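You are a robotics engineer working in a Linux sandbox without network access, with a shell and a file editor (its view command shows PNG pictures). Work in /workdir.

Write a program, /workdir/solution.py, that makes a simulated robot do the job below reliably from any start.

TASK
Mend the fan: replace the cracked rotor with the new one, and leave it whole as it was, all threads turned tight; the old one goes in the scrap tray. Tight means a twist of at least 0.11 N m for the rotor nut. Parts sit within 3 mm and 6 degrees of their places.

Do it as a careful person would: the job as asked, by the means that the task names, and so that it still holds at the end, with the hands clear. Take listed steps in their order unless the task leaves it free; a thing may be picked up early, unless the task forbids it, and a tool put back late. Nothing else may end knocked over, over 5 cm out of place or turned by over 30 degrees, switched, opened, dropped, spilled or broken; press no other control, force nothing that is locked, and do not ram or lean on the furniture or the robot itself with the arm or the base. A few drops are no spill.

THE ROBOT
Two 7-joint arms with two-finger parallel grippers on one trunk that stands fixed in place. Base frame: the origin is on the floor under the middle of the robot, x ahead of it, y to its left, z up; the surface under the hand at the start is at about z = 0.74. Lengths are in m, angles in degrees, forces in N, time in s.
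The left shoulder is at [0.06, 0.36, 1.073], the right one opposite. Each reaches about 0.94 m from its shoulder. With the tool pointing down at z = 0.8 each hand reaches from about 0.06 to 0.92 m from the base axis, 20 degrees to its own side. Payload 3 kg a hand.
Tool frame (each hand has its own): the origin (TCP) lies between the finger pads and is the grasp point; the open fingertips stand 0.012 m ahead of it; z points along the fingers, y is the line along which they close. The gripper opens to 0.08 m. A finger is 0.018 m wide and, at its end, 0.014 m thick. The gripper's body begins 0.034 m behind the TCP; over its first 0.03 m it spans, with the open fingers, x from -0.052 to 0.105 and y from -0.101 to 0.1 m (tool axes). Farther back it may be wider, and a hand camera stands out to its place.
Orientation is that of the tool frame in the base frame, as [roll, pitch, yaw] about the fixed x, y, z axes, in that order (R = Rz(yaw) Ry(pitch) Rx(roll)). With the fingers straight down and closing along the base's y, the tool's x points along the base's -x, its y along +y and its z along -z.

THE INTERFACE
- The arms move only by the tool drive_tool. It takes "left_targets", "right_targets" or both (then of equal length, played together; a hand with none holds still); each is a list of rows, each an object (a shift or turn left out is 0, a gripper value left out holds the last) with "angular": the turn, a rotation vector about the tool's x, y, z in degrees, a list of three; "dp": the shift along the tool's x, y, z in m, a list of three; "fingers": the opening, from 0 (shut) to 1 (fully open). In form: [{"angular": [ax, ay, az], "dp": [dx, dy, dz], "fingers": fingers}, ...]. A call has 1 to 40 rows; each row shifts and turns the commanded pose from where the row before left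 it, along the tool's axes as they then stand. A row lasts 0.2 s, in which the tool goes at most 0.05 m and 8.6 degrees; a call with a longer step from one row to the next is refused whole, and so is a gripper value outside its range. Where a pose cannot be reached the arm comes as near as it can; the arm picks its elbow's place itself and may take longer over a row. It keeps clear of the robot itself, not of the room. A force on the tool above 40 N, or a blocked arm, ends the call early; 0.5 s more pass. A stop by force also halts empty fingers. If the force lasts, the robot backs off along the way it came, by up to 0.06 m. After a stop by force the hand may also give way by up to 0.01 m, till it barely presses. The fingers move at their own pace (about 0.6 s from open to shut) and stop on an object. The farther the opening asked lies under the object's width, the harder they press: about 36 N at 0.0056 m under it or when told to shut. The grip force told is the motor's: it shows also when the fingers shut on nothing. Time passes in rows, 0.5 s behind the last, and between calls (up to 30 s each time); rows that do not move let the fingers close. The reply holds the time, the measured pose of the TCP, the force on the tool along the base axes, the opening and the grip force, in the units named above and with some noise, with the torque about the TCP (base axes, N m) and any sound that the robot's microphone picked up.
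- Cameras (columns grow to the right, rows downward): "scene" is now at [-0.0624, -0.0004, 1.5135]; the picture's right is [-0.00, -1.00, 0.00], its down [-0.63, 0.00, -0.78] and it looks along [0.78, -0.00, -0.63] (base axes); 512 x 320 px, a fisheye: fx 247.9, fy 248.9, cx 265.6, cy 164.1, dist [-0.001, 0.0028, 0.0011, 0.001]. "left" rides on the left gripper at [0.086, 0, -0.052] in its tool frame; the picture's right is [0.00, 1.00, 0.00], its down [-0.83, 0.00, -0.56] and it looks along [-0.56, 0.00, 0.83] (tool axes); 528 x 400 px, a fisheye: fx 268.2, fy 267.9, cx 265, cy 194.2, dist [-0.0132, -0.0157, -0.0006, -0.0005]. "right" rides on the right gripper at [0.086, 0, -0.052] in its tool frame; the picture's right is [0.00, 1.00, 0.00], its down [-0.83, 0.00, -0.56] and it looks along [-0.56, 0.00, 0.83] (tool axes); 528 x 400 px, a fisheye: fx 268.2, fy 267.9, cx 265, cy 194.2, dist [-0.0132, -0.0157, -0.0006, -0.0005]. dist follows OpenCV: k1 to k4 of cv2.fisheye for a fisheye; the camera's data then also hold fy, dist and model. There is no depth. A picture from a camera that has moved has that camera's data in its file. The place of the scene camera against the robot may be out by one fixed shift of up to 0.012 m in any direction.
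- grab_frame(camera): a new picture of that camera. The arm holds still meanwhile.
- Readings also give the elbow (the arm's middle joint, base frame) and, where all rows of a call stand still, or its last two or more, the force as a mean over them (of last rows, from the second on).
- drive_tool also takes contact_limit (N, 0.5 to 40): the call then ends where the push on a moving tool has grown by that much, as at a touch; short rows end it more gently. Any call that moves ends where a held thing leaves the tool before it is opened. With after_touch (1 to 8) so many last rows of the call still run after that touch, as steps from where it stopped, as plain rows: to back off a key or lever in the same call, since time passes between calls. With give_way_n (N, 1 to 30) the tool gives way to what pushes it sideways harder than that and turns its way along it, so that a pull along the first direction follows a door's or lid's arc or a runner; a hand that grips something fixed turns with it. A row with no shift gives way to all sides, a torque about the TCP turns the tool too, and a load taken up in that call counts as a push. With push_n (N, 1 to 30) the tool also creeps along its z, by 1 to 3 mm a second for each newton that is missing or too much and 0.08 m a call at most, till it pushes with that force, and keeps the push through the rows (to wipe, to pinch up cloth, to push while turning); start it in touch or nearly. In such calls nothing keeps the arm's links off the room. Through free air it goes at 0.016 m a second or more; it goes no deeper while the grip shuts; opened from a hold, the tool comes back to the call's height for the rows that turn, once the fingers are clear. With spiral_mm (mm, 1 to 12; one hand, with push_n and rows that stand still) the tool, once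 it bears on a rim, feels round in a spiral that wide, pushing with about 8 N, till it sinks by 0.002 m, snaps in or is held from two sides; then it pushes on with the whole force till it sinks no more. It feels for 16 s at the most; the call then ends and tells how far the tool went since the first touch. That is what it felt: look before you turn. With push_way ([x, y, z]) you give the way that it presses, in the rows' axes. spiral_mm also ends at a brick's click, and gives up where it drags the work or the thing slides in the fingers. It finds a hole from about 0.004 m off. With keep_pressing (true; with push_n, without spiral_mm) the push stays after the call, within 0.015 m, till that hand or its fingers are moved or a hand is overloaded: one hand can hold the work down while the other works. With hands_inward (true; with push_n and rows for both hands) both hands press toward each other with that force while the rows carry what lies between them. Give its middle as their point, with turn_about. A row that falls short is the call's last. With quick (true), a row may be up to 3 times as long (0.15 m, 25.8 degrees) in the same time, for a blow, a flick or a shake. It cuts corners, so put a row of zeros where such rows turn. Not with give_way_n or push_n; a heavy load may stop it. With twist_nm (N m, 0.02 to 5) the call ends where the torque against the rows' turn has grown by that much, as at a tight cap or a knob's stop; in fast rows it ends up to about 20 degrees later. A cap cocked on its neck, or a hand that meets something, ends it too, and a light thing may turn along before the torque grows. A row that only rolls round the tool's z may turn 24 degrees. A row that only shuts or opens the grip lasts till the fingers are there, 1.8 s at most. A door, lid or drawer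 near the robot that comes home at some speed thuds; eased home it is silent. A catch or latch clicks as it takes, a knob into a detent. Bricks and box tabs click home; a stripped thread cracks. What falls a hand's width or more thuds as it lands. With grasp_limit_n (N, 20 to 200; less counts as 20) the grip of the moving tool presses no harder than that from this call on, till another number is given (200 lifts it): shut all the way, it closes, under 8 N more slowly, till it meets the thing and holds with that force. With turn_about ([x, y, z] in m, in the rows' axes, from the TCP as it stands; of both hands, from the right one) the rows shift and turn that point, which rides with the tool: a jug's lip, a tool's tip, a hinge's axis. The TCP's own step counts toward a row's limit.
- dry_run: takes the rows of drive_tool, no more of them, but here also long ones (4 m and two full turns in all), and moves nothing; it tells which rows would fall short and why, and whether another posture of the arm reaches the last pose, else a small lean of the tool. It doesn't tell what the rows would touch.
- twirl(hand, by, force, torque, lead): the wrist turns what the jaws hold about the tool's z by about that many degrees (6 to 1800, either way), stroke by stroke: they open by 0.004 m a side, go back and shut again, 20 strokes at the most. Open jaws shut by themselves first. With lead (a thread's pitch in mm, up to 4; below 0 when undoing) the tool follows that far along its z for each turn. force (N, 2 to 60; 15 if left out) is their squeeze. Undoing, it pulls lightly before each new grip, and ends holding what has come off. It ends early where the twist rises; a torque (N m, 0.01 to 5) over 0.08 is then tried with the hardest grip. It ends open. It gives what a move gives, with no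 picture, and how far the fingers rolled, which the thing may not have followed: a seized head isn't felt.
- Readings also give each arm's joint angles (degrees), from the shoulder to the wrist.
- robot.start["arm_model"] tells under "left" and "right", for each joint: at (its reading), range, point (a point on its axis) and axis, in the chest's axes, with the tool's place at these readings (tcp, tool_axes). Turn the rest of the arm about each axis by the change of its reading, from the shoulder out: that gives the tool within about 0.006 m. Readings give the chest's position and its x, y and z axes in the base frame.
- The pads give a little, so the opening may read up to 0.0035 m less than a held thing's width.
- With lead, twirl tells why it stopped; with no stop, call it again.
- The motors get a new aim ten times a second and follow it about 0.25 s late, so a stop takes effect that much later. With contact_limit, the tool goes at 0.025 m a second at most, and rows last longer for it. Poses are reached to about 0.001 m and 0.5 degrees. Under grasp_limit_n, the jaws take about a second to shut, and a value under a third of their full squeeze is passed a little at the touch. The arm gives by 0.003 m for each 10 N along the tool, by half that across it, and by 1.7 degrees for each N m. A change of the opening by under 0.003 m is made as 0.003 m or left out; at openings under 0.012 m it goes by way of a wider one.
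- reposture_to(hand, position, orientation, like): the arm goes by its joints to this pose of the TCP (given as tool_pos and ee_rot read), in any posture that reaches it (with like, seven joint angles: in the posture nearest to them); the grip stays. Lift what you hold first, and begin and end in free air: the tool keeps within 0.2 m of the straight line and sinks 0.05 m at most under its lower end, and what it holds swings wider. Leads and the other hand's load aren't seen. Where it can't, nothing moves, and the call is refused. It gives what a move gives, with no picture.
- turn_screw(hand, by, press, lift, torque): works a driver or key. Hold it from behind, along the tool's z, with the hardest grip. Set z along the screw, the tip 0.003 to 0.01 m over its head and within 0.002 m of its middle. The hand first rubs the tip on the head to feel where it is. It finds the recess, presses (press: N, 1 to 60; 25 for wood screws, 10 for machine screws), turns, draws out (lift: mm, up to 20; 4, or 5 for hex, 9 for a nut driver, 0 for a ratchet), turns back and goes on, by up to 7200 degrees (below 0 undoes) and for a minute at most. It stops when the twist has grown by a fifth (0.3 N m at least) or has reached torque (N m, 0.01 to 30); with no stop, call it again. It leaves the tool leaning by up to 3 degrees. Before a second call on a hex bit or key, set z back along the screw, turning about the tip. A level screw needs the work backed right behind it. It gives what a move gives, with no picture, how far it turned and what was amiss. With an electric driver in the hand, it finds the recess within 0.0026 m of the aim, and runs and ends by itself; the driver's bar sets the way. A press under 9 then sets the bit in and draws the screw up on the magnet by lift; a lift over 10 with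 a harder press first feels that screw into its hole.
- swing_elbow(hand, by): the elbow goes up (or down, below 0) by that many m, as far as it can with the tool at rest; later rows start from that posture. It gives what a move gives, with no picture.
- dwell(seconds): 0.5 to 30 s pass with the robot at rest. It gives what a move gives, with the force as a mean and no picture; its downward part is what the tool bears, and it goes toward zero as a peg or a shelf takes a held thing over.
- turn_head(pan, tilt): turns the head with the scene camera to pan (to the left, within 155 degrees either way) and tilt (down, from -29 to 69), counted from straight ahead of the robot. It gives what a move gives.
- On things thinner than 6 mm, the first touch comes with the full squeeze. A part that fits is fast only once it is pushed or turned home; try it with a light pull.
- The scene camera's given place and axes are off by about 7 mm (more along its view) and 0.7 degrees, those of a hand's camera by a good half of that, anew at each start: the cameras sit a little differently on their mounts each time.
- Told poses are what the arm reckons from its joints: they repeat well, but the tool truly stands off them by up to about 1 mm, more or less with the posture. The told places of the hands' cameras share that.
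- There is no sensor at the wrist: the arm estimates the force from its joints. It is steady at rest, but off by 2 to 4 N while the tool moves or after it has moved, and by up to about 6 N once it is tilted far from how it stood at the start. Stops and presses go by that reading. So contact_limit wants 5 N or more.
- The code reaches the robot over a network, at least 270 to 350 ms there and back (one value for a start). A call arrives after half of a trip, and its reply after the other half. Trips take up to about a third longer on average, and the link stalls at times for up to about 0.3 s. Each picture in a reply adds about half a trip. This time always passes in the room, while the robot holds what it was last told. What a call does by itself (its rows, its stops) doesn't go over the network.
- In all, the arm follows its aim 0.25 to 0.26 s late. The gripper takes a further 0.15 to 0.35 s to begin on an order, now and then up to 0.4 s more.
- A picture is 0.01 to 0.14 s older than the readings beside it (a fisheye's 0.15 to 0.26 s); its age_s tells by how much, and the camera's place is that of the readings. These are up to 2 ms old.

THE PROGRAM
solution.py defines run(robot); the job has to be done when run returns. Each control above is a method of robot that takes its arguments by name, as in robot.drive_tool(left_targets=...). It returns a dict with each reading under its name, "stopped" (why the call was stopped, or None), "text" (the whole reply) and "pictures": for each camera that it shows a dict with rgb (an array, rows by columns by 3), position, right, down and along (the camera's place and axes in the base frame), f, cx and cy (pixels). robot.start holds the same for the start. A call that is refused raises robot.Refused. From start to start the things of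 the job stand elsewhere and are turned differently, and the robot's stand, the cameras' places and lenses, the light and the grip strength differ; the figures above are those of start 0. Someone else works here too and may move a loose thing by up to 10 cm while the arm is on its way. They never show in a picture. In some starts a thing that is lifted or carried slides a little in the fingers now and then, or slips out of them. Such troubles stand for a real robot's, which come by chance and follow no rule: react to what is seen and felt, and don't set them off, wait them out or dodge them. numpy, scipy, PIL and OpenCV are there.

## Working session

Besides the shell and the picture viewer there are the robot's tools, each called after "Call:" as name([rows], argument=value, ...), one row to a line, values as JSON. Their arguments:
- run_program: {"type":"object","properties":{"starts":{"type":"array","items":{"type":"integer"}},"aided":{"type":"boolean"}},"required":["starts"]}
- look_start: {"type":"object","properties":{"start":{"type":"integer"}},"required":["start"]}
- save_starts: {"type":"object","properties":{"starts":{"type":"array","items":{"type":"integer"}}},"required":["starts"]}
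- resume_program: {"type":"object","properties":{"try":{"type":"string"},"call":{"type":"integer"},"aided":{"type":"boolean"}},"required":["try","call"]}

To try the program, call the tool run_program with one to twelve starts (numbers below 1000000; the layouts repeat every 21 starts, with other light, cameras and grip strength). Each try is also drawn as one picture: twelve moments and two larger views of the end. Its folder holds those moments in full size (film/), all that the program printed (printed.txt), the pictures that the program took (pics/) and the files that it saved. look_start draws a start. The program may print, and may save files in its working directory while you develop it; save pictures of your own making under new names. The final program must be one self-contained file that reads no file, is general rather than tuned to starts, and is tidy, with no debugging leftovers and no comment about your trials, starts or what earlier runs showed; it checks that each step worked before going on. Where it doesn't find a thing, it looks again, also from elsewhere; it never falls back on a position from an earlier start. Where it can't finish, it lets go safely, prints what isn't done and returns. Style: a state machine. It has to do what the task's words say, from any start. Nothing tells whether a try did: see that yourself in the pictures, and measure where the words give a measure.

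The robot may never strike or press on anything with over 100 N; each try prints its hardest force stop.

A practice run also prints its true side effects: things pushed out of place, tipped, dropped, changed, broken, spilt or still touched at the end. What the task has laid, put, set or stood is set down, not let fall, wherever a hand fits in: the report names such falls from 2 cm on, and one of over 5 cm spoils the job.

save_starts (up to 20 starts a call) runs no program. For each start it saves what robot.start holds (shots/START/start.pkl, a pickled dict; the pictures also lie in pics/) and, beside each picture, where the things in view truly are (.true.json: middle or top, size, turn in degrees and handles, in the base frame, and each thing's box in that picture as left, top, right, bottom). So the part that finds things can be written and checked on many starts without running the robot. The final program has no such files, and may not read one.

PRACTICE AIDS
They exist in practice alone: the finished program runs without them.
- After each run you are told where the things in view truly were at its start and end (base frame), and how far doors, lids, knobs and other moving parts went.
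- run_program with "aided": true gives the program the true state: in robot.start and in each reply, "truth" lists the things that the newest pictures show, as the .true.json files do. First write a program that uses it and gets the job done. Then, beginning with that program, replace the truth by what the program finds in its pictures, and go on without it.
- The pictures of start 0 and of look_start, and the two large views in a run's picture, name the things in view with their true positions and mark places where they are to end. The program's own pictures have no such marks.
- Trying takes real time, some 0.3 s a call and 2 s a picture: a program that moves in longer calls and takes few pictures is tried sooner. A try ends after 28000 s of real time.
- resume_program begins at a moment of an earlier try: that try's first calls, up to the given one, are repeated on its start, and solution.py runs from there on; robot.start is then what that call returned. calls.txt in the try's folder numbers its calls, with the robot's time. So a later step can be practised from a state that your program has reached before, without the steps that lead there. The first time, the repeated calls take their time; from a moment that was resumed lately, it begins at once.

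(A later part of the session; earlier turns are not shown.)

```bash
cd /workdir && cat src/a_geometry.py src/b_shapes.py src/c_vision.py
```

```text
"""Mend the fan: take off clips, guard and nut, swap the rotor, and put it all back."""
import copy
import itertools
import math
from dataclasses import dataclass
from enum import Enum

import cv2
import numpy as np
from scipy.spatial.distance import cdist
from scipy.spatial.transform import Rotation

# ---------------------------------------------------------------- geometry

UP = np.array([0.0, 0.0, 1.0])
TABLE = 0.74


def unit(v):
    return v / np.maximum(np.linalg.norm(v, axis=-1, keepdims=True), 1e-9)


def polar(radius, degrees, z=0.0):
    return np.array([radius * math.cos(math.radians(degrees)), radius * math.sin(math.radians(degrees)), z])


def bearing(v):
    return math.degrees(math.atan2(v[1], v[0]))


def wrap(degrees, period=360.0):
    return (degrees + period / 2) % period - period / 2


def rotation(vector):
    """The matrix of a rotation vector given in degrees."""
    return cv2.Rodrigues(np.radians(np.asarray(vector, float)))[0]


def spin(degrees):
    return rotation(UP * degrees)


def apart(a, b):
    """The level distance between two points."""
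    return math.hypot(a[0] - b[0], a[1] - b[1])


class Pose:
    """A position p and a rotation matrix R."""

    def __init__(self, p=(0.0, 0.0, 0.0), R=np.eye(3)):
        self.p, self.R = np.array(p, float), R

    def __matmul__(self, other):
        return Pose(self(other.p), self.R @ other.R)

    def __call__(self, points):
        return np.asarray(points) @ self.R.T + self.p

    def __add__(self, shift):
        return Pose(self.p + shift, self.R)

    def inverse(self):
        return Pose(-self.p @ self.R, self.R.T)

    def at(self, z):
        return Pose([self.p[0], self.p[1], z], self.R)

    def nudged(self, step):
        """Shifted by step[:3] and turned about its own origin by step[3:]."""
        return Pose(self.p + step[:3], rotation(step[3:]) @ self.R)

    @property
    def yaw(self):
        return bearing([self.R[0, 0] + self.R[1, 1], self.R[1, 0] - self.R[0, 1]])

    @property
    def tilt(self):
        return math.degrees(math.acos(np.clip(self.R[2, 2], -1, 1)))

    @property
    def flat(self):
        """Whether it lies on its side."""
        return abs(self.tilt - 90) < 20


def upright(point, z, yaw=0.0):
    return Pose([point[0], point[1], z], spin(yaw))


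# ---------------------------------------------------------------- the parts

def ring(radius, z, count=36):
    return np.array([polar(radius, a, z) for a in np.linspace(0, 360, count, endpoint=False)])


def lathe(*profile, count=36):
    """Points of a round body with the given (radius, height) profile."""
    return np.vstack([ring(radius, z, count) for radius, z in profile])


def square(half, z, corner=0.0):
    """Points round a square with rounded corners."""
    side = [(half, y, z) for y in np.linspace(corner - half, half - corner, 7)]
    side.append(polar((half - corner) * 2 ** 0.5 + corner, 45, z))
    return np.vstack([np.array(side) @ spin(a).T for a in (0, 90, 180, 270)])


def threefold(points):
    return [np.asarray(points) @ spin(a).T for a in (0, 120, 240)]


@dataclass(eq=False)
class Kind:
    """What is known of a kind of thing, in a frame at the middle of its underside."""
    shape: list           # convex pieces (tint, points); a piece with no tint only hides grey ones
    marks: list           # (tint, level points, weight): where that tint is, or is not, seen from above
    bulk: list            # columns (x, y, radius, top) that a hand keeps clear of
    period: float = 0.0   # the turn after which it looks the same; 0 if round
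    grip: float = 0.0     # the height of the TCP in an upright grip
    width: float = 0.0    # the opening that holds it
    ears: tuple = ()      # (point, width) of the lugs or blades by which it can be turned over

    @property
    def hull(self):
        return np.vstack([points for _, points in self.shape])

    @property
    def height(self):
        return self.hull[:, 2].max()

    @property
    def radius(self):
        return max(math.hypot(x, y) + radius for x, y, radius, _ in self.bulk)

    @property
    def small(self):
        return self.radius < 0.02

    def topples(self, tilt):
        """Whether it is a small part that would fall on its side if let go at this tilt."""
        return self.small and bearing((self.height, 2 * self.radius)) - 10 < tilt < 90

    def columns(self, pose):
        return [(*pose((x, y, 0))[:2], radius, pose.p[2] + top) for x, y, radius, top in self.bulk]


ROTOR_SEAT, GUARD_SEAT, NUT_SEAT, CLIP_SEAT, SHAFT_TOP, STUD_TOP = 0.112, 0.137, 0.140, 0.141, 0.151, 0.155
TRAY_FLOOR = TABLE + 0.004
FAN_FOOT = 0.078
THREAD_PITCH_MM, TIGHT = 1.25, 0.11
STUDS = [polar(0.0988, a) for a in (180, 60, -60)]
FINGER = [(0.0135, -0.001, 0.015), (-0.012, -0.001, 0.017), (-0.034, 0.008, 0.036)]
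BLADE = np.array([(16.5, -10, 3.6), (35.4, -27.7, 2.4), (47, -33.7, 3), (59.2, -31, 4.7), (69.3, -16.1, 7.3),
                  (71.1, 0, 9.7), (69.3, 16.1, 12), (59.2, 31, 14.5), (47, 33.7, 16), (35.4, 27.7, 16.3),
                  (17.3, 10.2, 15.1)]) / 1000


def rim(low, high):
    """The grey ring, with its three lugs, where the guard meets the fan."""
    return ([('grey', lathe((0.088, low), (0.088, high), count=120))]
            + [('grey', lathe((0.0119, low + 0.0005), (0.0119, high)) + stud) for stud in STUDS])


def lug_marks(z):
    return [('grey', np.vstack([ring(0.008, z, 6) + stud for stud in STUDS]), 0.5), ('grey', ring(0.102, z, 18), -0.5)]


def lug_bulk(top):
    return [(stud[0], stud[1], 0.012, top) for stud in STUDS]


def dome(z):
    return [('green', lathe((0.0209, z + 0.0332), (0.0209, z + 0.045), (0.019, z + 0.047))),
            (None, lathe((0.08, z + 0.006), (0.081, z + 0.024), (0.068, z + 0.032)))]


def dome_bulk(z):
    return [(0, 0, 0.088, z + 0.004), (0, 0, 0.082, z + 0.032), (0, 0, 0.05, z + 0.035), (0, 0, 0.021, z + 0.047)]


def knob_marks(z):
    return [('green', ring(0.012, z + 0.043, 8), 0.6), ('green', ring(0.04, z + 0.043, 12), -0.6)]


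def rotor(tint):
    blades = np.vstack(threefold([polar(r, a, 0.01) for r in (0.032, 0.048, 0.063) for a in (-26, -13, 0, 13, 26)]))
    gaps = threefold([polar(r, a, 0.01) for r in (0.045, 0.065) for a in (48, 60, 72)])
    around = np.vstack([ring(0.08, 0.01, 18), *gaps])
    return Kind([(tint, points) for points in [lathe((0.019, 0), (0.019, 0.028)), *threefold(BLADE)]],
                [(tint, blades, 1), (tint, around, -1)], [(0, 0, 0.072, 0.016), (0, 0, 0.019, 0.028)],
                period=120, grip=0.029, width=0.037,
                ears=tuple((point, 0.0655) for point in threefold((0.048, 0, 0.0095))))


OLD_ROTOR, NEW_ROTOR = rotor('ochre'), rotor('blue')
CLIP = Kind([('red', lathe((0.0079, 0), (0.0079, 0.016), (0.0063, 0.0177)))],
            [('red', ring(0.004, 0.009, 6), 1), ('red', ring(0.022, 0.009, 12), -1)],
            [(0, 0, 0.008, 0.018)], grip=0.02, width=0.015)
NUT = Kind([('cream', lathe((0.0152, 0), (0.0152, 0.0156), (0.012, 0.0192), (0.006, 0.022)))],
           [('cream', ring(0.009, 0.014, 8), 1), ('cream', ring(0.03, 0.014, 12), -1)],
           [(0, 0, 0.015, 0.022)], grip=0.0155, width=0.029)
SHAFT = Kind([], [], [(0, 0, 0.005, SHAFT_TOP - ROTOR_SEAT)], grip=0.029, width=0.008)
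GUARD = Kind(rim(0, 0.004) + dome(0), knob_marks(0) + lug_marks(0.004),
             dome_bulk(0) + lug_bulk(0.004), period=120, grip=0.0485, width=0.041,
             ears=tuple((stud * 1.04 + UP * 0.002, 0.023) for stud in STUDS))
TRAY = Kind([('grey', np.vstack([square(0.083, 0, 0.011), square(0.083, 0.025, 0.011)]))],
            [('grey', square(0.072, 0.012), 1), ('grey', square(0.1, 0.012), -1)], [(0, 0, 0.112, 0.025)], period=90)
OPEN_FAN = Kind(rim(0.131, GUARD_SEAT),
                [('grey', ring(0.085, 0.136), 0.7), ('grey', ring(0.094, 0.136), -0.5), *lug_marks(0.136)],
                [(0, 0, 0.088, 0.09), (0, 0, 0.005, SHAFT_TOP), *lug_bulk(0.152),
                 *[(x, y, 0.004, top) for x, y, top in ring(0.085, GUARD_SEAT)]], period=120)
SHUT_FAN = Kind(rim(0.131, CLIP_SEAT) + dome(GUARD_SEAT),
                [*knob_marks(GUARD_SEAT), *lug_marks(CLIP_SEAT), ('red', np.array(STUDS) + UP * 0.15, 0.6)],
                dome_bulk(GUARD_SEAT) + lug_bulk(0.16), period=120)


# ---------------------------------------------------------------- vision

def ramp(value, low, high):
    return np.clip((value - low) / (high - low), 0, 1)


# How well a pixel fits a colour, from the logarithms of its red and its blue over its green.
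TINTS = {
    'red': lambda r, b: ramp(r, 0.33, 0.6),
    'green': lambda r, b: ramp(-r, 0.08, 0.25) * ramp(-b, -0.15, -0.03),
    'blue': lambda r, b: ramp(b, 0.06, 0.22),
    'ochre': lambda r, b: ramp(-b - r, 0.08, 0.24) * ramp(r, 0.0, 0.08),
    'cream': lambda r, b: ramp(-r, -0.15, -0.09) * ramp(r, -0.16, -0.08) * (0.2 + 0.8 * ramp(r - b, 0.01, 0.08)),
    'grey': lambda r, b: ramp(b - r, -0.26, -0.1) * ramp(r, -0.22, -0.12),
    'wood': lambda r, b: ramp(r, 0.06, 0.12) * ramp(-r, -0.5, -0.4) * ramp(b + r, -0.2, -0.12) * ramp(-b, 0.02, 0.08),
}
EDGE_COLOURS = np.array([[0.2, 0.35, 0.1], [1.0, -1.0, 0.0], [0.4, 0.4, -0.8]], np.float32)


def sample(image, uv):
    uv = np.asarray(uv, np.float32)
    return cv2.remap(image, uv[..., 0], uv[..., 1], cv2.INTER_LINEAR)


class View:
    """A hand camera's picture, with the place it was taken from."""

    def __init__(self, picture, tool, opening, mount):
        self.picture, self.tool = picture, tool
        axes = np.column_stack([picture[key] for key in ('right', 'down', 'along')])
        self.told = Pose(picture['position'], Rotation.from_matrix(axes).as_matrix())
        self.camera, self.calibrated = self.told @ (mount or Pose()), mount is not None
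        rgb = np.asarray(picture['rgb'], np.float32)
        height, width = rgb.shape[:2]
        housing = rgb[-16:, np.r_[width // 5:width * 3 // 10, width * 7 // 10:width * 4 // 5]]
        white = np.median(housing.reshape(-1, 3), axis=0) + 1
        rgb = rgb * (white[1] / white)
        self.colours = rgb @ EDGE_COLOURS.T
        logs = np.log(cv2.GaussianBlur(rgb, (0, 0), 0.8) + 4)
        self.clear = self.unhidden(height, width, opening)
        self.chroma = self.without_cast(logs[..., 0] - logs[..., 1], logs[..., 2] - logs[..., 1])
        self.tints = {}

    def without_cast(self, r, b):
        """Green light on the housing, which serves as white, leaves a purple cast; the table's wood shows how much."""
        wood = (TINTS['wood'](r, b) * self.clear > 0.5) & (r - b > 0.33)
        cast = max(np.median((r + b)[wood]) / 2 + 0.01, 0) if wood.mean() > 0.03 else 0
        return r - cast, b - cast

    def unhidden(self, height, width, opening):
        """1 where neither the lens barrel nor the gripper hides the scene."""
        mask = np.zeros((height, width), np.float32)
        cv2.circle(mask, (round(self.picture['cx']), round(self.picture['cy'])), round(self.picture['f']), 1, -1)
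        edge = self.project(self.tool([(0.034, y, -0.031) for y in np.linspace(-0.1, 0.1, 15)]))
        cv2.fillPoly(mask, [np.vstack([edge, [(width, height), (0, height)]]).astype(np.int32)], 0)
        for side in (-1, 1):
            for section in zip(FINGER[:-1], FINGER[1:]):
                corners = [(x, side * (opening / 2 + y), z)
                           for z, inner, outer in section for y in (inner, outer) for x in (-0.0105, 0.0105)]
                cv2.fillConvexPoly(mask, cv2.convexHull(self.project(self.tool(corners)).astype(np.int32)), 0)
        return mask

    def in_tool_frame(self):
        view = copy.copy(self)
        view.camera = self.tool.inverse() @ self.camera
        return view

    def past(self, body):
        """The view without what a convex body hides."""
        view = copy.copy(self)
        view.clear = cv2.fillConvexPoly(self.clear.copy(), cv2.convexHull(self.project(body).astype(np.int32)), 0)
        return view

    def tint(self, name):
        if name not in self.tints:
            self.tints[name] = TINTS[name](*self.chroma).astype(np.float32)
        return self.tints[name]

    def project(self, points, camera=None):
        camera, lens = camera or self.camera, self.picture
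        local = (points - camera.p) @ camera.R
        across = np.maximum(np.hypot(local[..., 0], local[..., 1]), 1e-9)
        angle = np.arctan2(across, local[..., 2])
        bent = angle * np.polyval([*lens['dist'][::-1], 1], np.minimum(angle, 1.3) ** 2)
        return local[..., :2] * (bent / across)[..., None] * [lens['f'], lens['fy']] + [lens['cx'], lens['cy']]

    def from_above(self, tint, cells, z):
        """A tint as it lies on a level grid at height z, and where that grid is seen."""
        uv = self.project(cells + UP * z)
        seen = sample(self.clear, uv)
        return sample(self.tint(tint), uv) * seen, seen

    def outline(self, shape, pose, spacing=3.0):
        """Points along a shape's visible silhouette: in its frame, in the picture, their normals and tints."""
        loops = []
        for tint, points in shape:
            rays = unit(pose(points) - self.camera.p)
            middle = unit(rays.mean(axis=0))
            right = unit(np.cross(middle, self.camera.R[:, 1] + 1e-4))
            flat = np.column_stack([rays @ right, rays @ np.cross(middle, right)]) / (rays @ middle)[:, None]
            order = cv2.convexHull(flat.astype(np.float32), returnPoints=False)[:, 0]
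            loop = points[np.append(order, order[0])]
            length = np.append(0, np.linalg.norm(np.diff(self.project(pose(loop)), axis=0), axis=1).cumsum())
            stops = np.linspace(0, length[-1], int(np.clip(length[-1] / spacing, 12, 300)), endpoint=False)
            loop = np.column_stack([np.interp(stops, length, column) for column in loop.T])
            loops.append((tint, loop, self.project(pose(loop))))
        found = []
        for tint, loop, uv in loops:
            if tint is None:
                continue
            free = self.clear.copy()
            for other, _, cover in loops:
                if cover is not uv and (other == tint or tint == 'grey'):
                    cv2.fillPoly(free, [cover.round().astype(np.int32)], 0)
            along = unit(np.roll(uv, -1, axis=0) - np.roll(uv, 1, axis=0))
            normal = np.column_stack([along[:, 1], -along[:, 0]])
            seen = sample(free, [uv, uv + 2 * normal]).min(axis=0) > 0.99
            if seen.any():
                found.append((tint, loop[seen], uv[seen], normal[seen]))
        return found

    def edges(self, shape, pose, reach):
        """For points of the silhouette, the edge found within reach pixels and how sure it is."""
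        steps = np.arange(-reach - 1.5, reach + 1.6, 0.5)
        found = [np.zeros((0, 8))]
        for tint, points, uv, normal in self.outline(shape, pose):
            line = uv[:, None] + steps[:, None] * normal[:, None]
            beside = normal[:, None, ::-1] * [1, -1]
            inside = sum(sample(self.tint(tint), line + k * beside) for k in (-1, 0, 1)) / 3
            if reach > 3:
                slope = inside[:, :-4] - inside[:, 4:]
                sure = ramp(slope.max(axis=1), 0.15, 0.45)
            else:
                colour = sum(sample(self.colours, line + k * beside) for k in (-1, 0, 1)) / 3
                contrast = colour[:, :4].mean(axis=1) - colour[:, -4:].mean(axis=1)
                level = np.einsum('nkc,nc->nk', colour, unit(contrast))
                slope = level[:, :-4] + level[:, 1:-3] - level[:, 3:-1] - level[:, 4:]
                sure = ramp(slope.max(axis=1), 5, 20) * ramp(inside[:, :5].max(axis=1), 0.1, 0.5)
            offsets = steps[2:-2]
            peak = 1 + (slope * (1 - 0.4 * (offsets / offsets[-1]) ** 2))[:, 1:-1].argmax(axis=1)
            before, top, after = (slope[np.arange(len(uv)), peak + k] for k in (-1, 0, 1))
            sharpness = np.maximum(2 * top - before - after, 1e-6)
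            shift = offsets[peak] + np.clip(0.25 * (after - before) / sharpness, -0.5, 0.5)
            found.append(np.column_stack([points, uv + shift[:, None] * normal, normal, sure]))
        return np.split(np.vstack(found), [3, 5, 7], axis=1)


# How far a fit may shift (m) and turn (degrees) a thing, or a camera on its mount.
STANDING = np.array([0.01, 0.01, 0, 0, 0, 10])
ROUGH = np.array([0.01, 0.01, 0.005, 0, 0, 10])
GRIPPED = np.array([0.003, 0.0005, 0.0002, 0.3, 0.3, 4])
SLID = np.array([0.0004, 0.0004, 0.003, 1, 1.5, 4])
THREADED = np.array([0.0003, 0.0003, 0.004, 0, 0, 0])
MOUNT = np.array([0.004, 0.004, 0.004, 0.4, 0.4, 0.4])


def fit(views, shape, pose, slack, mount=None, reaches=(9, 6, 4, 2.5, 1.5, 1.5)):
    """Lay a shape's silhouette on the edges in the views, and correct the camera's mount too if one is given.

    Gives the pose, the share of the silhouette that lies on edges, and the mount.
    """
    scale = np.concatenate([slack, MOUNT * (mount is not None)])
    loose = np.flatnonzero(scale)
    state = np.zeros(12)

    def misses(state, edges):
        step = state * scale
        moved, seat = pose.nudged(step[:6]), mount and mount.nudged(step[6:])
        return np.concatenate([((view.project(moved(points), seat and view.told @ seat) - uv) * normal).sum(axis=1)
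                               for view, (points, uv, normal, _) in zip(views, edges)])

    for reach in reaches:
        for view in views if mount else ():
            view.camera = view.told @ mount.nudged((state * scale)[6:])
        edges = [view.edges(shape, pose.nudged((state * scale)[:6]), reach) for view in views]
        sure = np.concatenate([edge[3][:, 0] for edge in edges])
        if len(sure) < 12:
            return pose, 0.0, mount
        for _ in range(3):
            miss = misses(state, edges)
            slopes = np.column_stack([(misses(state + 0.01 * np.eye(12)[k], edges) - miss) / 0.01 for k in loose])
            weight = sure / (1 + (miss / (0.4 * reach)) ** 2) ** 2 / reach ** 2
            normal = slopes.T @ (slopes * weight[:, None]) + np.eye(len(loose))
            state[loose] -= np.linalg.solve(normal, slopes.T @ (miss * weight) + state[loose])
    step = state * scale
    tolerance = np.interp(np.linalg.norm(pose.p - views[0].camera.p), (0.12, 0.17), (1.2, 0.9))
    match = np.mean((sure > 0.3) & (np.abs(misses(state, edges)) < tolerance))
    return pose.nudged(step[:6]), match, mount and mount.nudged(step[6:])


def grid(middle, radius, cell):
    steps = np.arange(-round(radius / cell), round(radius / cell) + 1) * cell
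    x, y = np.meshgrid(middle[0] + steps, middle[1] + steps, indexing='ij')
    return np.stack([x, y, np.zeros_like(x)], axis=-1)


def guesses(view, kind, near, radius, z, cell=0.003):
    """The likeliest upright poses at height z within radius of a point, going by the kind's marks."""
    margin = math.ceil(0.15 / cell)
    cells = grid(near, radius + margin * cell, cell)
    inner = cells[margin:-margin, margin:-margin]
    size = len(inner)
    yaws = np.arange(0, kind.period or 1, 6)
    score = np.zeros((len(yaws), size, size), np.float32)
    for tint, points, weight in kind.marks:
        image, seen = view.from_above(tint, cells, z + points[0, 2])
        image = (image + 0.4 * (1 - seen)) * (weight / len(points))
        for layer, yaw in zip(score, yaws):
            for i, j, _ in (points @ spin(yaw).T / cell).round().astype(int) + margin:
                layer += image[i:i + size, j:j + size]
    best = score.max(axis=0)
    for _ in range(5):
        i, j = np.unravel_index(best.argmax(), best.shape)
        if best[i, j] < 0.25:
            return
        yield upright(inner[i, j], z, yaws[score[:, i, j].argmax()])
        best[np.linalg.norm(inner - inner[i, j], axis=-1) < 0.02] = 0


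def find(view, kind, expected, radius):
    """Poses in which things of a kind stand upright, as high as expected and within radius of it; the nearest first."""
    found, rises = [], (0,) if view.calibrated else (0, -0.012, 0.012)
    likely = [guess for rise in rises for guess in guesses(view, kind, expected.p, radius, expected.p[2] + rise)]
    for guess in [expected, *likely]:
        for slack in (STANDING, ROUGH) if view.calibrated else (ROUGH,):
            pose, match, _ = fit([view], kind.shape, guess, slack)
            around = view.project(pose(np.vstack([points for _, points, _ in kind.marks])))
            if match > (0.5 if sample(view.clear, [around]).mean() > 0.75 else 0.75 if guess is expected else 1):
                found.append((apart(pose.p, expected.p) - 0.1 * match, pose))
                break
    return [pose for _, pose in sorted(found, key=lambda entry: entry[0])]


def find_mount(views, kind, expected):
    """Fit a standing thing and the camera's mount together, starting from where each view alone puts the thing."""
    slopes, shifts = [0.1 * np.eye(5)], [np.zeros(5)]
    for view in views:
        for pose in find(view, kind, expected, 0.05)[:1]:
            slopes.append(np.column_stack([np.eye(3)[:, :2], -view.told.R]))
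            shifts.append(pose.p - expected.p)
    x, y, *offset = np.linalg.lstsq(np.vstack(slopes), np.concatenate(shifts), rcond=None)[0]
    pose, mount = expected + (x, y, 0), Pose(offset)
    for _ in range(2):
        pose, match, mount = fit(views, kind.shape, pose, STANDING, mount)
    return pose, match, mount


def tumbled_guesses(views, kind, near, radius, cell=0.004):
    """The likeliest poses, at any height and turned any way, within radius of a point; the best first."""
    cells, heights = grid(near, radius + kind.radius, cell), np.arange(TABLE - 0.02, TABLE + 0.24, cell)
    volumes = {}
    for tint in {tint for tint, _, _ in kind.marks}:
        total, seen = sum(np.stack([view.from_above(tint, cells, z) for z in heights], axis=-1) for view in views)
        volumes[tint] = total / np.maximum(seen, len(views) - 1)
    corner, last = cells[0, 0] + UP * heights[0], np.array(total.shape) - 1
    hull, marks = kind.hull[::4], kind.marks
    if kind.small:
        middle = hull.mean(axis=0)
        marks = [(marks[0][0], middle + (hull - middle) * scale, weight) for scale, weight in ((0.75, 1), (1.5, -1))]

    def merit(p, R):
        score = -50 * np.maximum(TABLE - 0.003 - p[:, 2] - (R[:, 2] @ hull.T).min(axis=1), 0)
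        for tint, points, weight in marks:
            index = np.clip((p[:, None] + points @ R.swapaxes(1, 2) - corner) / cell + 0.5, 0, last).astype(int)
            score += weight * volumes[tint][tuple(index.T)].mean(axis=0)
        return score

    random = np.random.default_rng(0)
    tint, points, _ = marks[0]
    odds = volumes[tint].astype(float).ravel() ** 6 + 1e-12
    voxels = np.column_stack(np.unravel_index(random.choice(len(odds), 150000, p=odds / odds.sum()), total.shape))
    R = Rotation.random(len(voxels), random).as_matrix()
    p = corner + voxels * cell - np.einsum('nij,nj->ni', R, random.choice(points, len(R)))
    for count, shift in [(4000, 0.006)] * 12 + [(1500, 0.002)] * 12:
        score = merit(p, R)
        keep = score.argsort()[::-1][:count]
        p, R, score = p[keep], R[keep], score[keep]
        trial = (p + random.normal(0, shift, p.shape),
                 Rotation.from_rotvec(random.normal(0, 20 * shift, p.shape)).as_matrix() @ R)
        better = merit(*trial) > score
        p[better], R[better] = trial[0][better], trial[1][better]
    middles = p + R @ points.mean(axis=0)
    for _ in range(30):
        best = score.argmax()
        if score[best] < 0.15:
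            return
        yield Pose(p[best], R[best])
        close = np.linalg.norm(middles - middles[best], axis=1) < 0.02
        score[close] -= np.where(R[close, :, 2] @ R[best, :, 2] > 0.8, 1, 0.02)


def bore_down(views, kind, pose):
    """A small part's pose, turned end over end if the dark bore shows at its top or is missing from its underside."""
    evidence = 0.0
    for view, (z, facing) in itertools.product(views, ((0, -1), (kind.height, 1))):
        square_on = facing * unit(view.camera.p - pose(UP * z)) @ pose.R[:, 2]
        bore, wall = (np.median(sample(view.colours, [view.project(pose(ring(radius, z)))])[..., 0])
                      for radius in (0.0015, 0.0055))
        evidence += facing * ramp(square_on, 0.2, 0.6) * (1 - 2 * ramp((wall + 2) / (bore + 2), 1.12, 1.36))
    return pose if evidence >= 0 else pose @ Pose(UP * kind.height, rotation([180, 0, 0]))


def find_tumbled(views, kind, near, radius):
    """Poses in which things of a kind lie any way up within radius of a point, seen from all round; the best first."""
    found, slack = [], np.repeat([0.004, 0.3 / kind.radius], 3)
    for guess in tumbled_guesses(views, kind, near, radius):
        pose, match, _ = fit(views, kind.shape, guess, slack, reaches=(12, 9, 6, 4, 4, 2.5, 1.5, 1.5))
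        if kind.small and match > 0.2:
            pose, match, _ = fit(views, kind.shape, bore_down(views, kind, pose), slack)
            pose = bore_down(views, kind, pose)
        if match > 0.45 and pose(kind.hull)[:, 2].min() > TABLE - 0.004:
            found.append((match, pose))
    return [pose for _, pose in sorted(found, key=lambda entry: -entry[0])]
```

```bash
cd /workdir && cat tools/lg.sh tools/build.sh tools/ed.py; ls dev tools; cat dev/drop.py | head -70; ls runs/043_start16
```

```text
#!/bin/bash
# lg.sh run/start from to [width]
f=/workdir/runs/${1/\//_start}/log.txt
awk -v a=$2 -v b=$3 '/^[0-9]+ /{n=$1} n>=a && n<=b' $f | grep -v -e '^      T' -e grab_frame | cut -c1-${4:-200}
#!/bin/bash
# build.sh [dev [STOP [snapfile]]]
cd /workdir; cat src/[a-z]_*.py > solution.py
if [ "$1" = dev ]; then
  echo "STOP = '$2'" >> solution.py; echo "SNAP = '$( [ -n "$3" ] && cat $3 )'" >> solution.py; cat dev/hooks.py >> solution.py
  [ -n "$EXTRA" ] && cat $EXTRA >> solution.py
fi
python3 -c "import solution" && wc -l solution.py
def edit(f):
    global s,fn
    fn='/workdir/'+f; s=open(fn).read()
def save(): open(fn,'w').write(s)
def rep(a,b):
    global s
    assert s.count(a)==1,(s.count(a),a)
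    s=s.replace(a,b); save()
def between(a,b,new):
    global s
    i=s.index(a); j=s.index(b,i) if b else len(s)
    s=s[:i]+new+s[j:]; save()
dev:
arm.py
b_shapes_param.py
base.py
both.py
drop.py
e1.py
e10.py
e11.py
e2.py
e3.py
e4.py
e5.py
e6.py
e7.py
e8.py
e9.py
exp_clip.py
hooks.py
kin.py
near.py
x1.py
x_rot.py
x_slide.py

tools:
build.sh
cl.sh
colours.py
crop.py
dims.py
ed.py
fake.py
holds.py
ins.py
lg.sh
meas.py
mkdrop.py
mkdrop2.py
mknear.py
mont.py
nut.py
nut2.py
pic.py
plan1.py
plan2.py
plan3.py
pv.py
replay.py
sl.sh
snap.py
summ.py
t1.py
t10.py
t11.py
t12.py
t13.py
t14.py
t15.py
t16.py
t17.py
t18.py
t19.py
t2.py
t20.py
t21.py
t22.py
t23.py
t24.py
t25.py
t26.py
t27.py
t28.py
t29.py
t3.py
t30.py
t31.py
t32.py
t4.py
t5.py
t6.py
t7.py
t8.py
t9.py
views.py
vt.py
DROPS = {(0.489, 0.162, 1.1211, 0.5032, -0.1941, 1.0825): ['clip', 1, 0.115, 0.0], (0.4459, 0.2586, 1.1076, 0.6315, -0.2634, 1.1346): ['clip', 3, -0.02, -0.16], (0.5431, 0.2328, 1.152, 0.5319, -0.1631, 1.0694): ['clip', 3, 0.16, 0.06], (0.595, 0.2732, 1.1504, 0.5826, -0.3298, 1.1224): ['clip', 4, -0.11, 0.05], (0.5757, 0.2311, 1.1017, 0.5429, -0.2168, 1.0944): ['nut', 1, 0.1, -0.02], (0.5346, 0.2111, 1.1029, 0.5828, -0.2511, 1.125): ['new', 2, -0.08, -0.19], (0.536, 0.3799, 1.091, 0.6594, -0.1442, 1.0819): ['cracked', 1, -0.02, -0.2], (0.541, 0.3494, 1.1373, 0.5911, -0.1789, 1.1335): ['guard', 1, -0.02, 0.21], (0.6172, 0.2755, 1.1489, 0.5658, -0.2356, 1.0802): ['clip', 6, -0.05, -0.11], (0.4515, 0.2737, 1.1053, 0.585, -0.1306, 1.0556): ['clip', 2, 0.12, -0.01], (0.563, 0.2887, 1.0856, 0.6045, -0.2245, 1.1021): ['new', 2, 0.03, 0.19], (0.4906, 0.1982, 1.1597, 0.463, -0.2426, 1.1436): ['clip', 5, -0.12, -0.04]}

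_init, _carry = Job.__init__, Bench.carry
def __init__(s, robot):
    global DROP
    _init(s, robot)
    DROP = DROPS[min(DROPS, key=lambda k: np.linalg.norm(np.array(k) - [*robot.start['left_tool_pos'], *robot.start['right_tool_pos']]))]
def carry(s, arm, target):
    if arm.load.name.startswith(DROP[0]):
        DROP[1] -= 1
        if DROP[1] == 0:
            p = s.fan.pose.p + (DROP[2], DROP[3], 0)
            for z in np.arange(0.77, 1.0, 0.01):
                tool = s.easiest(arm, [Pose([p[0], p[1], z], attitude(y, l)) for y in ALL_ROUND for l in MILD_LEANS], arm.load)
                if tool and s.finger_room([tool], [0.04], arm.load)[0] > 0.004: break
            print('DROP', DROP, tool.p)
            _carry(s, arm, tool + UP * 0.03); arm.move(tool, step=0.005)
            arm.jaws(arm.opening + 0.012); arm.play([{}] * 3); arm.jaws(0); arm.halted()
    return _carry(s, arm, target)
Job.__init__, Bench.carry = __init__, carry
calls.txt
film
film.png
log.txt
pics
printed.txt
snap_000_SURVEY.txt
snap_013_FETCH.txt
snap_026_UNCLIP.txt
snap_268_OPEN.txt
snap_268_UNCLIP.txt
snap_268_UNSCREW.txt
snap_297_REMOVE.txt
snap_318_MOUNT.txt
snap_339_SCREW.txt
snap_381_CLOSE.txt
snap_404_CLIP.txt
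solution.py
```

```bash
cd /workdir && cat runs/043_start16/printed.txt | cut -c1-250 | tail -30; bash tools/lg.sh 043/16 404 460 220
```

```text
[86] DROP ['clip', 0, -0.02, -0.16] [ 0.689  -0.0096  0.78  ]
[92] While trying to pull the clips off: the clip slipped out of the fingers.
[167] While trying to pull the clips off: the fingers missed the clip.
[442] While trying to press the clips home: the clip is not to be seen.
[538] While trying to press the clips home: the clip is lost.
[634] While trying to press the clips home: the clip is lost.
[730] While trying to press the clips home: the clip is lost.
[731] Not done: press the clips home; lay the cracked rotor in the scrap tray.
      spot guard True [0.7093 0.1514 0.877 ] yaw -0.5 tilt 0.0 q 0.79
==== STATE CLIP
405 1421.3 L travel.follow.move [0.6862,0.1603,0.9996] [179.8,-0.1,161.9] [1.9,-0.2,-1.1] Mz 0.23 o 0.0797 g 0.0 
      spot fan True [0.7092 0.1515 0.74  ] yaw -0.4 tilt 0.0 q 0.91
407 1426.0 L travel.follow.move [0.7384,0.5822,1.0005] [179.9,0.1,-162.1] [0.9,0.1,-1.4] Mz 0.07 o 0.0797 g 0.0 
      spot clip True [0.762  0.5898 0.74  ] yaw 74.8 tilt 0.0 q 0.75
409 1432.0 L travel.follow.move [0.7635,0.5903,0.8006] [179.8,-0.1,-165.5] [1.0,0.4,-0.9] Mz 0.12 o 0.0374 g 0.2 
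      spot clip True [0.7611 0.5901 0.74  ] yaw 0.3 tilt 0.0 q 1.00
411 1434.5 L pick.settle.feel [0.762,0.5905,0.7803] [179.8,-0.1,-165.5] [-0.1,0.1,0.7] Mz 0.16 o 0.0374 g 0.1 
412 1435.5 L pick.settle.feel [0.7619,0.5905,0.7802] [179.8,-0.1,-165.5] [0.0,0.0,0.6] Mz 0.15 o 0.0374 g 0.0 
413 1436.5 L pick.settle.feel [0.7611,0.5905,0.78] [179.8,-0.1,-165.5] [0.4,0.8,-0.5] Mz 0.11 o 0.0374 g 0.1 
414 1438.4 L pick.sink.feel [0.7609,0.5901,0.7605] [179.8,-0.1,-165.5] [0.9,0.4,-2.2] Mz 0.25 o 0.0374 g 0.1 
415 1439.8 L pick.grasp.jaws [0.7609,0.5901,0.7592] [179.8,-0.1,-165.5] [0.4,0.4,-1.7] Mz 0.22 o 0.0146 g 36.6 
      hold clip [-0.4  0.2 19.2] d [-0.2  0.2 -0. ] [ 0. -0.  0.] [0.7612 0.5904 0.74  ] yaw 0.2 tilt 0.0 q 1.00
417 1442.2 L obtain.pick.move [0.7606,0.59,0.7793] [179.8,-0.2,-165.5] [0.3,-0.3,-1.3] Mz -0.16 o 0.015 g 37.3 
418 1451.2 L carry.follow.move [0.7586,0.3451,0.8892] [179.6,-0.2,168.0] [0.4,-0.4,-2.0] Mz 0.17 o 0.015 g 37.2 
419 1460.1 L carry.follow.move [0.7573,0.0793,0.9541] [179.8,-0.2,139.3] [2.2,0.9,-0.8] Mz 0.08 o 0.015 g 36.8 
420 1462.0 L carry.follow.move [0.7565,0.0661,0.9431] [179.8,-0.3,137.9] [1.0,0.5,0.1] Mz 0.04 o 0.015 g 37.0 
      hold clip [-0.3  0.  19.6] d [ 0.  -0.1  0.4] [-0.1 -0.1 -0. ] [0.7567 0.066  0.9235] yaw -56.3 tilt 0.2 q 1.00
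422 1464.5 L thread_on.settle.feel [0.7575,0.0659,0.9165] [179.8,-0.3,137.9] [1.0,-0.2,-1.9] Mz 0.29 o 0.015 g 36.4 
423 1466.8 L thread_on.sink.feel [0.7579,0.0659,0.9091] [179.8,-0.3,137.9] [1.2,1.0,-0.8] Mz 0.14 o 0.015 g 36.9 TOUCH
424 1467.8 L thread_on.sink.move [0.7579,0.0658,0.9093] [179.8,-0.3,137.9] [1.0,0.8,-0.8] Mz 0.15 o 0.015 g 37.2 
425 1469.4 L thread_on.sink.feel [0.7582,0.0661,0.9087] [179.8,-0.3,137.9] [1.0,1.2,-1.9] Mz 0.18 o 0.015 g 36.8 TOUCH
426 1480.6 L push_on.thread_on.seek [0.7535,0.0572,0.9011] [179.9,0.8,137.6] [8.1,-11.9,4.7] Mz 0.01 o 0.015 g 37.2 the left tool went since the first touch: [-0.0043, -0.0089, 0.0001]
427 1482.5 L push_on.release.jaws [0.7535,0.0568,0.9012] [180.0,0.8,137.6] [0.9,-2.2,-2.7] Mz 0.09 o 0.0257 g 0.0 
428 1483.9 L push_on.release.move [0.7526,0.0608,0.9259] [-179.9,0.2,137.7] [4.0,-4.3,-1.1] Mz -0.13 o 0.0257 g 0.1 
429 1486.3 L travel.follow.move [0.7352,0.0807,0.9943] [179.8,-0.9,157.2] [1.8,0.1,-1.6] Mz -0.01 o 0.0801 g 0.0 heard: thud, thud
      spot clip False [0.758  0.0656 0.881 ] yaw -0.4 tilt 0.0 q 0.00
      spot clip False [0.758  0.0656 0.881 ] yaw -0.4 tilt 0.0 q 0.92
431 1490.3 L travel.follow.move [0.7591,0.0902,1.0002] [-179.9,-0.3,87.4] [2.3,-0.5,-0.2] Mz 0.15 o 0.0801 g 0.0 
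      spot clip False [0.758  0.0656 0.881 ] yaw -0.4 tilt 0.0 q 0.00
      spot clip False [0.758  0.0656 0.881 ] yaw -0.4 tilt 0.0 q 0.53
433 1494.8 L travel.follow.move [0.5845,0.3038,1.0606] [-179.7,0.2,173.9] [2.3,-0.4,-1.9] Mz 0.01 o 0.0801 g 0.0 
      spot clip False [0.758  0.0656 0.881 ] yaw -0.4 tilt 0.0 q 0.92
435 1498.5 L travel.follow.move [0.5871,0.0438,1.0609] [-179.9,-0.1,149.1] [1.2,0.3,-1.0] Mz 0.02 o 0.0801 g 0.0 
      spot clip False [0.758  0.0656 0.881 ] yaw -0.4 tilt 0.0 q 0.62
437 1502.8 L travel.follow.move [0.6841,0.3993,1.0608] [-179.8,-0.1,-176.3] [-0.1,-1.3,-1.5] Mz 0.03 o 0.0801 g 0.1 
      spot clip False [0.758  0.0656 0.881 ] yaw -0.4 tilt 0.0 q 1.00
439 1506.1 L travel.follow.move [0.5858,0.5621,1.0607] [179.8,0.1,-159.0] [1.9,-0.4,-1.0] Mz 0.02 o 0.0801 g 0.2 
      spot clip False [0.758  0.0656 0.881 ] yaw -0.4 tilt 0.0 q 0.00
441 1510.7 L travel.follow.move [0.7932,0.1603,1.0602] [-179.9,0.1,165.1] [2.4,0.9,-2.0] Mz -0.02 o 0.0801 g 0.0 
      spot clip False [0.758  0.0656 0.881 ] yaw -0.4 tilt 0.0 q 0.50
>>>> While trying to press the clips home: the clip is not to be seen.
443 1514.1 L travel.follow.move [0.6851,0.1586,1.0005] [179.9,0.1,162.1] [1.4,0.0,-2.0] Mz 0.12 o 0.0801 g 0.2 
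      spot fan True [0.7123 0.1458 0.74  ] yaw -3.2 tilt 0.0 q 0.90
445 1518.3 L travel.follow.move [0.7419,0.0454,1.0199] [179.8,0.0,-128.1] [1.6,1.2,-0.2] Mz -0.05 o 0.0801 g 0.1 
447 1522.7 L travel.follow.move [0.7365,0.0785,1.0696] [180.0,-0.1,147.2] [2.1,-0.7,-1.0] Mz -0.05 o 0.0801 g 0.1 
449 1527.0 L travel.follow.move [0.7693,0.0871,1.0085] [-179.7,0.1,62.2] [1.3,-0.4,-1.6] Mz 0.09 o 0.0801 g 0.0 
451 1531.4 L travel.follow.move [0.7645,0.0616,1.039] [-179.9,0.3,-22.9] [1.5,-0.5,-0.9] Mz -0.07 o 0.0801 g 0.0 
453 1543.8 L travel.follow.move [0.7935,0.1314,1.0193] [179.8,0.0,-120.6] [0.8,0.5,-2.4] Mz 0.09 o 0.0801 g 0.0 
455 1548.2 L travel.follow.move [0.7894,0.1611,1.0686] [-179.9,0.0,154.2] [1.8,-1.5,-1.2] Mz -0.14 o 0.0801 g 0.0 
457 1552.7 L travel.follow.move [0.8083,0.176,1.008] [-179.9,0.1,69.2] [1.1,-0.5,-0.5] Mz 0.17 o 0.0801 g 0.1 
459 1557.0 L travel.follow.move [0.7933,0.1565,1.0379] [-179.8,0.1,-15.7] [2.2,-0.2,-0.8] Mz -0.05 o 0.0801 g 0.0 
```

```bash
cd /workdir && cat dev/hooks.py; bash tools/lg.sh 043/25 44 62 260
```

```text
# ======== dev hooks
import pickle, base64, traceback, zlib
np.set_printoptions(suppress=True, precision=4, linewidth=250)
LOG = []
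CALLS = [0]
def log(*a): LOG.append(' '.join(str(x) for x in a))
class Spy:
    def __init__(s, r): s.r = r; s.start = r.start; s.Refused = r.Refused; s.clock = 0
    def __getattr__(s, n):
        def f(**kw):
            rep = getattr(s.r, n)(**kw); CALLS[0] += 1
            side = kw.get('hand') or kw.get('camera') or ('left' if 'left_targets' in kw else 'right')
            if side == 'scene': side = 'left'
            st = [fr.name for fr in traceback.extract_stack()[:-1] if fr.name not in ('play', 'run', 'w', '<listcomp>', '<module>')][-3:]
            extra = [l for l in rep['text'].split('\n') if l and not l.startswith(('left_', 'right_', 'chest', 'head', 'clock', 'left joints', 'right joints', 'stops so far'))]
            if side + '_tool_pos' not in rep: log(CALLS[0], n, side, '' if n == 'grab_frame' else rep['text'][:300])
            else: log(CALLS[0], rep['clock'], side[0].upper(), '.'.join(st), *[str(rep[side + k]).replace(' ', '') for k in ('_tool_pos', '_ee_rot', '_force')], 'Mz', rep[side + '_moment'][2], 'o', rep[side + '_opening'], 'g', rep[side + '_grasp_force'],
                ' | '.join('TOUCH' if 'as much as was asked' in e else e[:200] for e in extra if n != 'grab_frame' or 'heard' in e))
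            if n == 'grab_frame' and rep.get('truth'):
                log('      T', '; '.join('%s %s %s %s' % (t['name'][-9:], str(t['centre']).replace(' ', ''), t['yaw'], t['tilt']) for t in rep['truth'] if 'centre' in t and 'leaf' not in t['name']))
            return rep
        return f
def sh(p): return '%s yaw %.1f tilt %.1f' % (p.p, p.yaw, p.tilt)
def hook(cls, name, after=None, before=None):
    g = getattr(cls, name)
    def w(s, *a, **k):
        b = before(s, *a, **k) if before else None
        r = g(s, *a, **k)
        if after: after(s, r, b, *a, **k)
        return r
    setattr(cls, name, w)
_fit = fit
LAST = [0]
def fit(*a, **k):
    r = _fit(*a, **k); LAST[0] = max(LAST[0], r[1]); return r
def q():
    v = LAST[0]; LAST[0] = 0; return 'q %.2f' % v
hook(Bench, 'spot', lambda s, r, b, v, t, *a, **k: log('      spot', t.name, r, sh(t.pose) if t.pose else '', q()))
hook(Bench, 'follow_fan', lambda s, r, b, *a, **k: log('      fan', r, sh(s.fan.pose), q()))
hook(Arm, 'check_hold', lambda arm, r, b, *a: log('      hold', arm.load.name, (arm.hold.p * 1000).round(1), 'd', ((arm.hold.p - b.p) * 1000).round(1), Rotation.from_matrix(arm.hold.R @ b.R.T).as_rotvec(degrees=True).round(1), sh(arm.load.pose), q()), lambda arm, *a: arm.hold)
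hook(Arm, 'calibrate', lambda s, r, b, t: log('      mount', s.side, (s.mount.p * 1000).round(2).tolist(), Rotation.from_matrix(s.mount.R).as_rotvec(degrees=True).round(2).tolist(), sh(t.pose), q()))
hook(Rescue, 'search', lambda s, r, b, t: log('      search', t.name, sh(t.pose), t.pose.R[:, 2], q()))
hook(Job, 'centre_on_nut', lambda s, r, b, *a, **k: log('      nut', r, sh(s.nut.pose), q()))
KINDS = {k: v for k, v in globals().items() if isinstance(v, Kind)}
def enc(o, s):
    if isinstance(o, Pose): return ('P', o.p, o.R, [k for k in REST if REST[k] is o])
    if isinstance(o, Kind): return ('K', [k for k in KINDS if KINDS[k] is o][0])
    if isinstance(o, Thing): return ('T', s.things.index(o))
    return ('V', o)
def dec(e, s):
    return (REST[e[3][0]] if e[3] else Pose(e[1], e[2])) if e[0] == 'P' else KINDS[e[1]] if e[0] == 'K' else s.things[e[1]] if e[0] == 'T' else e[1]
def snap(s, name):
    d = [{k: enc(v, s) for k, v in vars(o).items() if k not in ('robot', 'text', 'seat') or (k == 'seat' and o in (s.new, s.old))} for o in s.things + [s.left, s.right]]
    open('snap_%03d_%s.txt' % (CALLS[0], name), 'w').write(base64.b64encode(zlib.compress(pickle.dumps((CALLS[0], name, d, s.bare)))).decode())
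    log('==== STATE', name); open('log.txt', 'w').write('\n'.join(LOG) + '\n')
    if name == STOP: raise KeyboardInterrupt
for st in list(State)[:-1]:
    hook(Job, st.name.lower(), before=lambda s, n=st.name: snap(s, n))
_print = print
def print(*a): _print('[%d]' % CALLS[0], *a); log('>>>>', *a)
def run(robot):
    spy = Spy(robot)
    try:
        job = Job(spy); state = State.SURVEY
        if SNAP:
            CALLS[0], name, d, job.bare = pickle.loads(zlib.decompress(base64.b64decode(SNAP))); state = State[name]
            for o, e in zip(job.things + [job.left, job.right], d):
                for k, v in e.items(): setattr(o, k, dec(v, job))
            job.clips.sort(key=lambda clip: -apart(job.place_of(clip).p, SHOULDER['left'])); job.fan_home.pose = job.fan.pose
        job.run(state)
    except KeyboardInterrupt: pass
    except Exception: print(traceback.format_exc()[-900:])
    open('log.txt', 'w').write('\n'.join(LOG) + '\n')
44 103.0 L travel.follow.move [0.6947,0.3513,1.0004] [179.7,0.0,179.5] [-0.8,-1.2,3.0] Mz 0.17 o 0.0799 g 0.0 
      spot fan True [0.7205 0.3512 0.74  ] yaw -0.3 tilt 0.0 q 0.88
46 105.7 L travel.follow.move [0.7205,0.351,0.9559] [179.8,0.0,174.5] [0.4,-0.8,0.9] Mz -0.01 o 0.0628 g 0.0 
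47 108.2 L put_fan_back.carry_fan.feel [0.7199,0.3514,0.9251] [179.8,0.0,174.5] [-0.5,-0.6,0.8] Mz -0.07 o 0.0628 g 0.0 
48 110.1 L carry_fan.grasp.jaws [0.7199,0.3516,0.9252] [179.7,0.0,174.1] [0.5,-1.0,0.6] Mz -0.08 o 0.0407 g 44.1 
49 111.9 L put_fan_back.carry_fan.move [0.7201,0.3505,0.9292] [179.8,-0.2,174.1] [0.9,0.4,-14.6] Mz -0.15 o 0.0407 g 44.6 
50 115.0 L put_fan_back.carry_fan.move [0.7159,0.3028,0.9369] [179.7,0.2,174.0] [0.7,-0.7,1.5] Mz -0.17 o 0.0 g 24.1 stopped in row 10 (left hand): the held thing left the tool; the commanded pose is now the measured one
51 116.6 R carry_fan.move.halted [0.4998,-0.4196,1.0397] [180.0,0.0,180.0] [1.1,-0.3,-1.6] Mz 0.14 o 0.0799 g 0.0 
>>>> While trying to bring the new rotor within reach: the left arm stopped: stopped in row 10 (left hand): the held thing left the tool; the commanded pose is now the measured one.
52 118.6 L travel.follow.move [0.6919,0.3058,0.9995] [179.8,-0.3,174.9] [1.6,1.6,-1.2] Mz -0.12 o 0.0799 g 0.0 
      spot fan True [0.7185 0.3168 0.74  ] yaw -0.1 tilt 0.0 q 0.74
54 121.3 L travel.follow.move [0.7186,0.316,0.9551] [179.7,0.1,172.8] [1.1,-0.7,1.4] Mz 0.01 o 0.0628 g 0.1 
55 123.7 L put_fan_back.carry_fan.feel [0.7184,0.3162,0.9252] [179.7,0.0,172.8] [-0.9,-2.2,2.1] Mz 0.02 o 0.0628 g 0.0 
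56 125.7 L carry_fan.grasp.jaws [0.7185,0.3171,0.9252] [179.9,0.1,172.8] [-1.0,-1.1,2.0] Mz -0.1 o 0.0407 g 43.7 
57 127.5 L put_fan_back.carry_fan.move [0.7185,0.3167,0.9282] [179.9,0.0,172.8] [0.9,-0.7,-13.7] Mz -0.09 o 0.0407 g 43.8 
58 131.1 L put_fan_back.carry_fan.move [0.7103,0.2483,0.934] [179.9,-0.1,172.3] [0.5,0.1,-11.9] Mz 0.05 o 0.0407 g 43.3 
59 133.0 L put_fan_back.carry_fan.move [0.71,0.2492,0.9256] [179.9,-0.1,172.3] [-1.1,-0.1,-12.2] Mz 0.04 o 0.0407 g 43.9 
60 134.2 L carry_fan.release.jaws [0.7099,0.2488,0.9249] [179.9,0.0,172.4] [2.0,-1.4,-0.5] Mz -0.01 o 0.0526 g 0.0 
61 135.4 L carry_fan.release.move [0.7097,0.2487,0.9547] [179.9,-0.1,172.4] [1.6,1.5,0.9] Mz -0.05 o 0.0526 g 0.1 
62 137.2 L travel.follow.move [0.6849,0.2523,0.9987] [179.9,0.0,170.5] [0.7,-0.6,2.4] Mz 0.03 o 0.0796 g 0.1 
```

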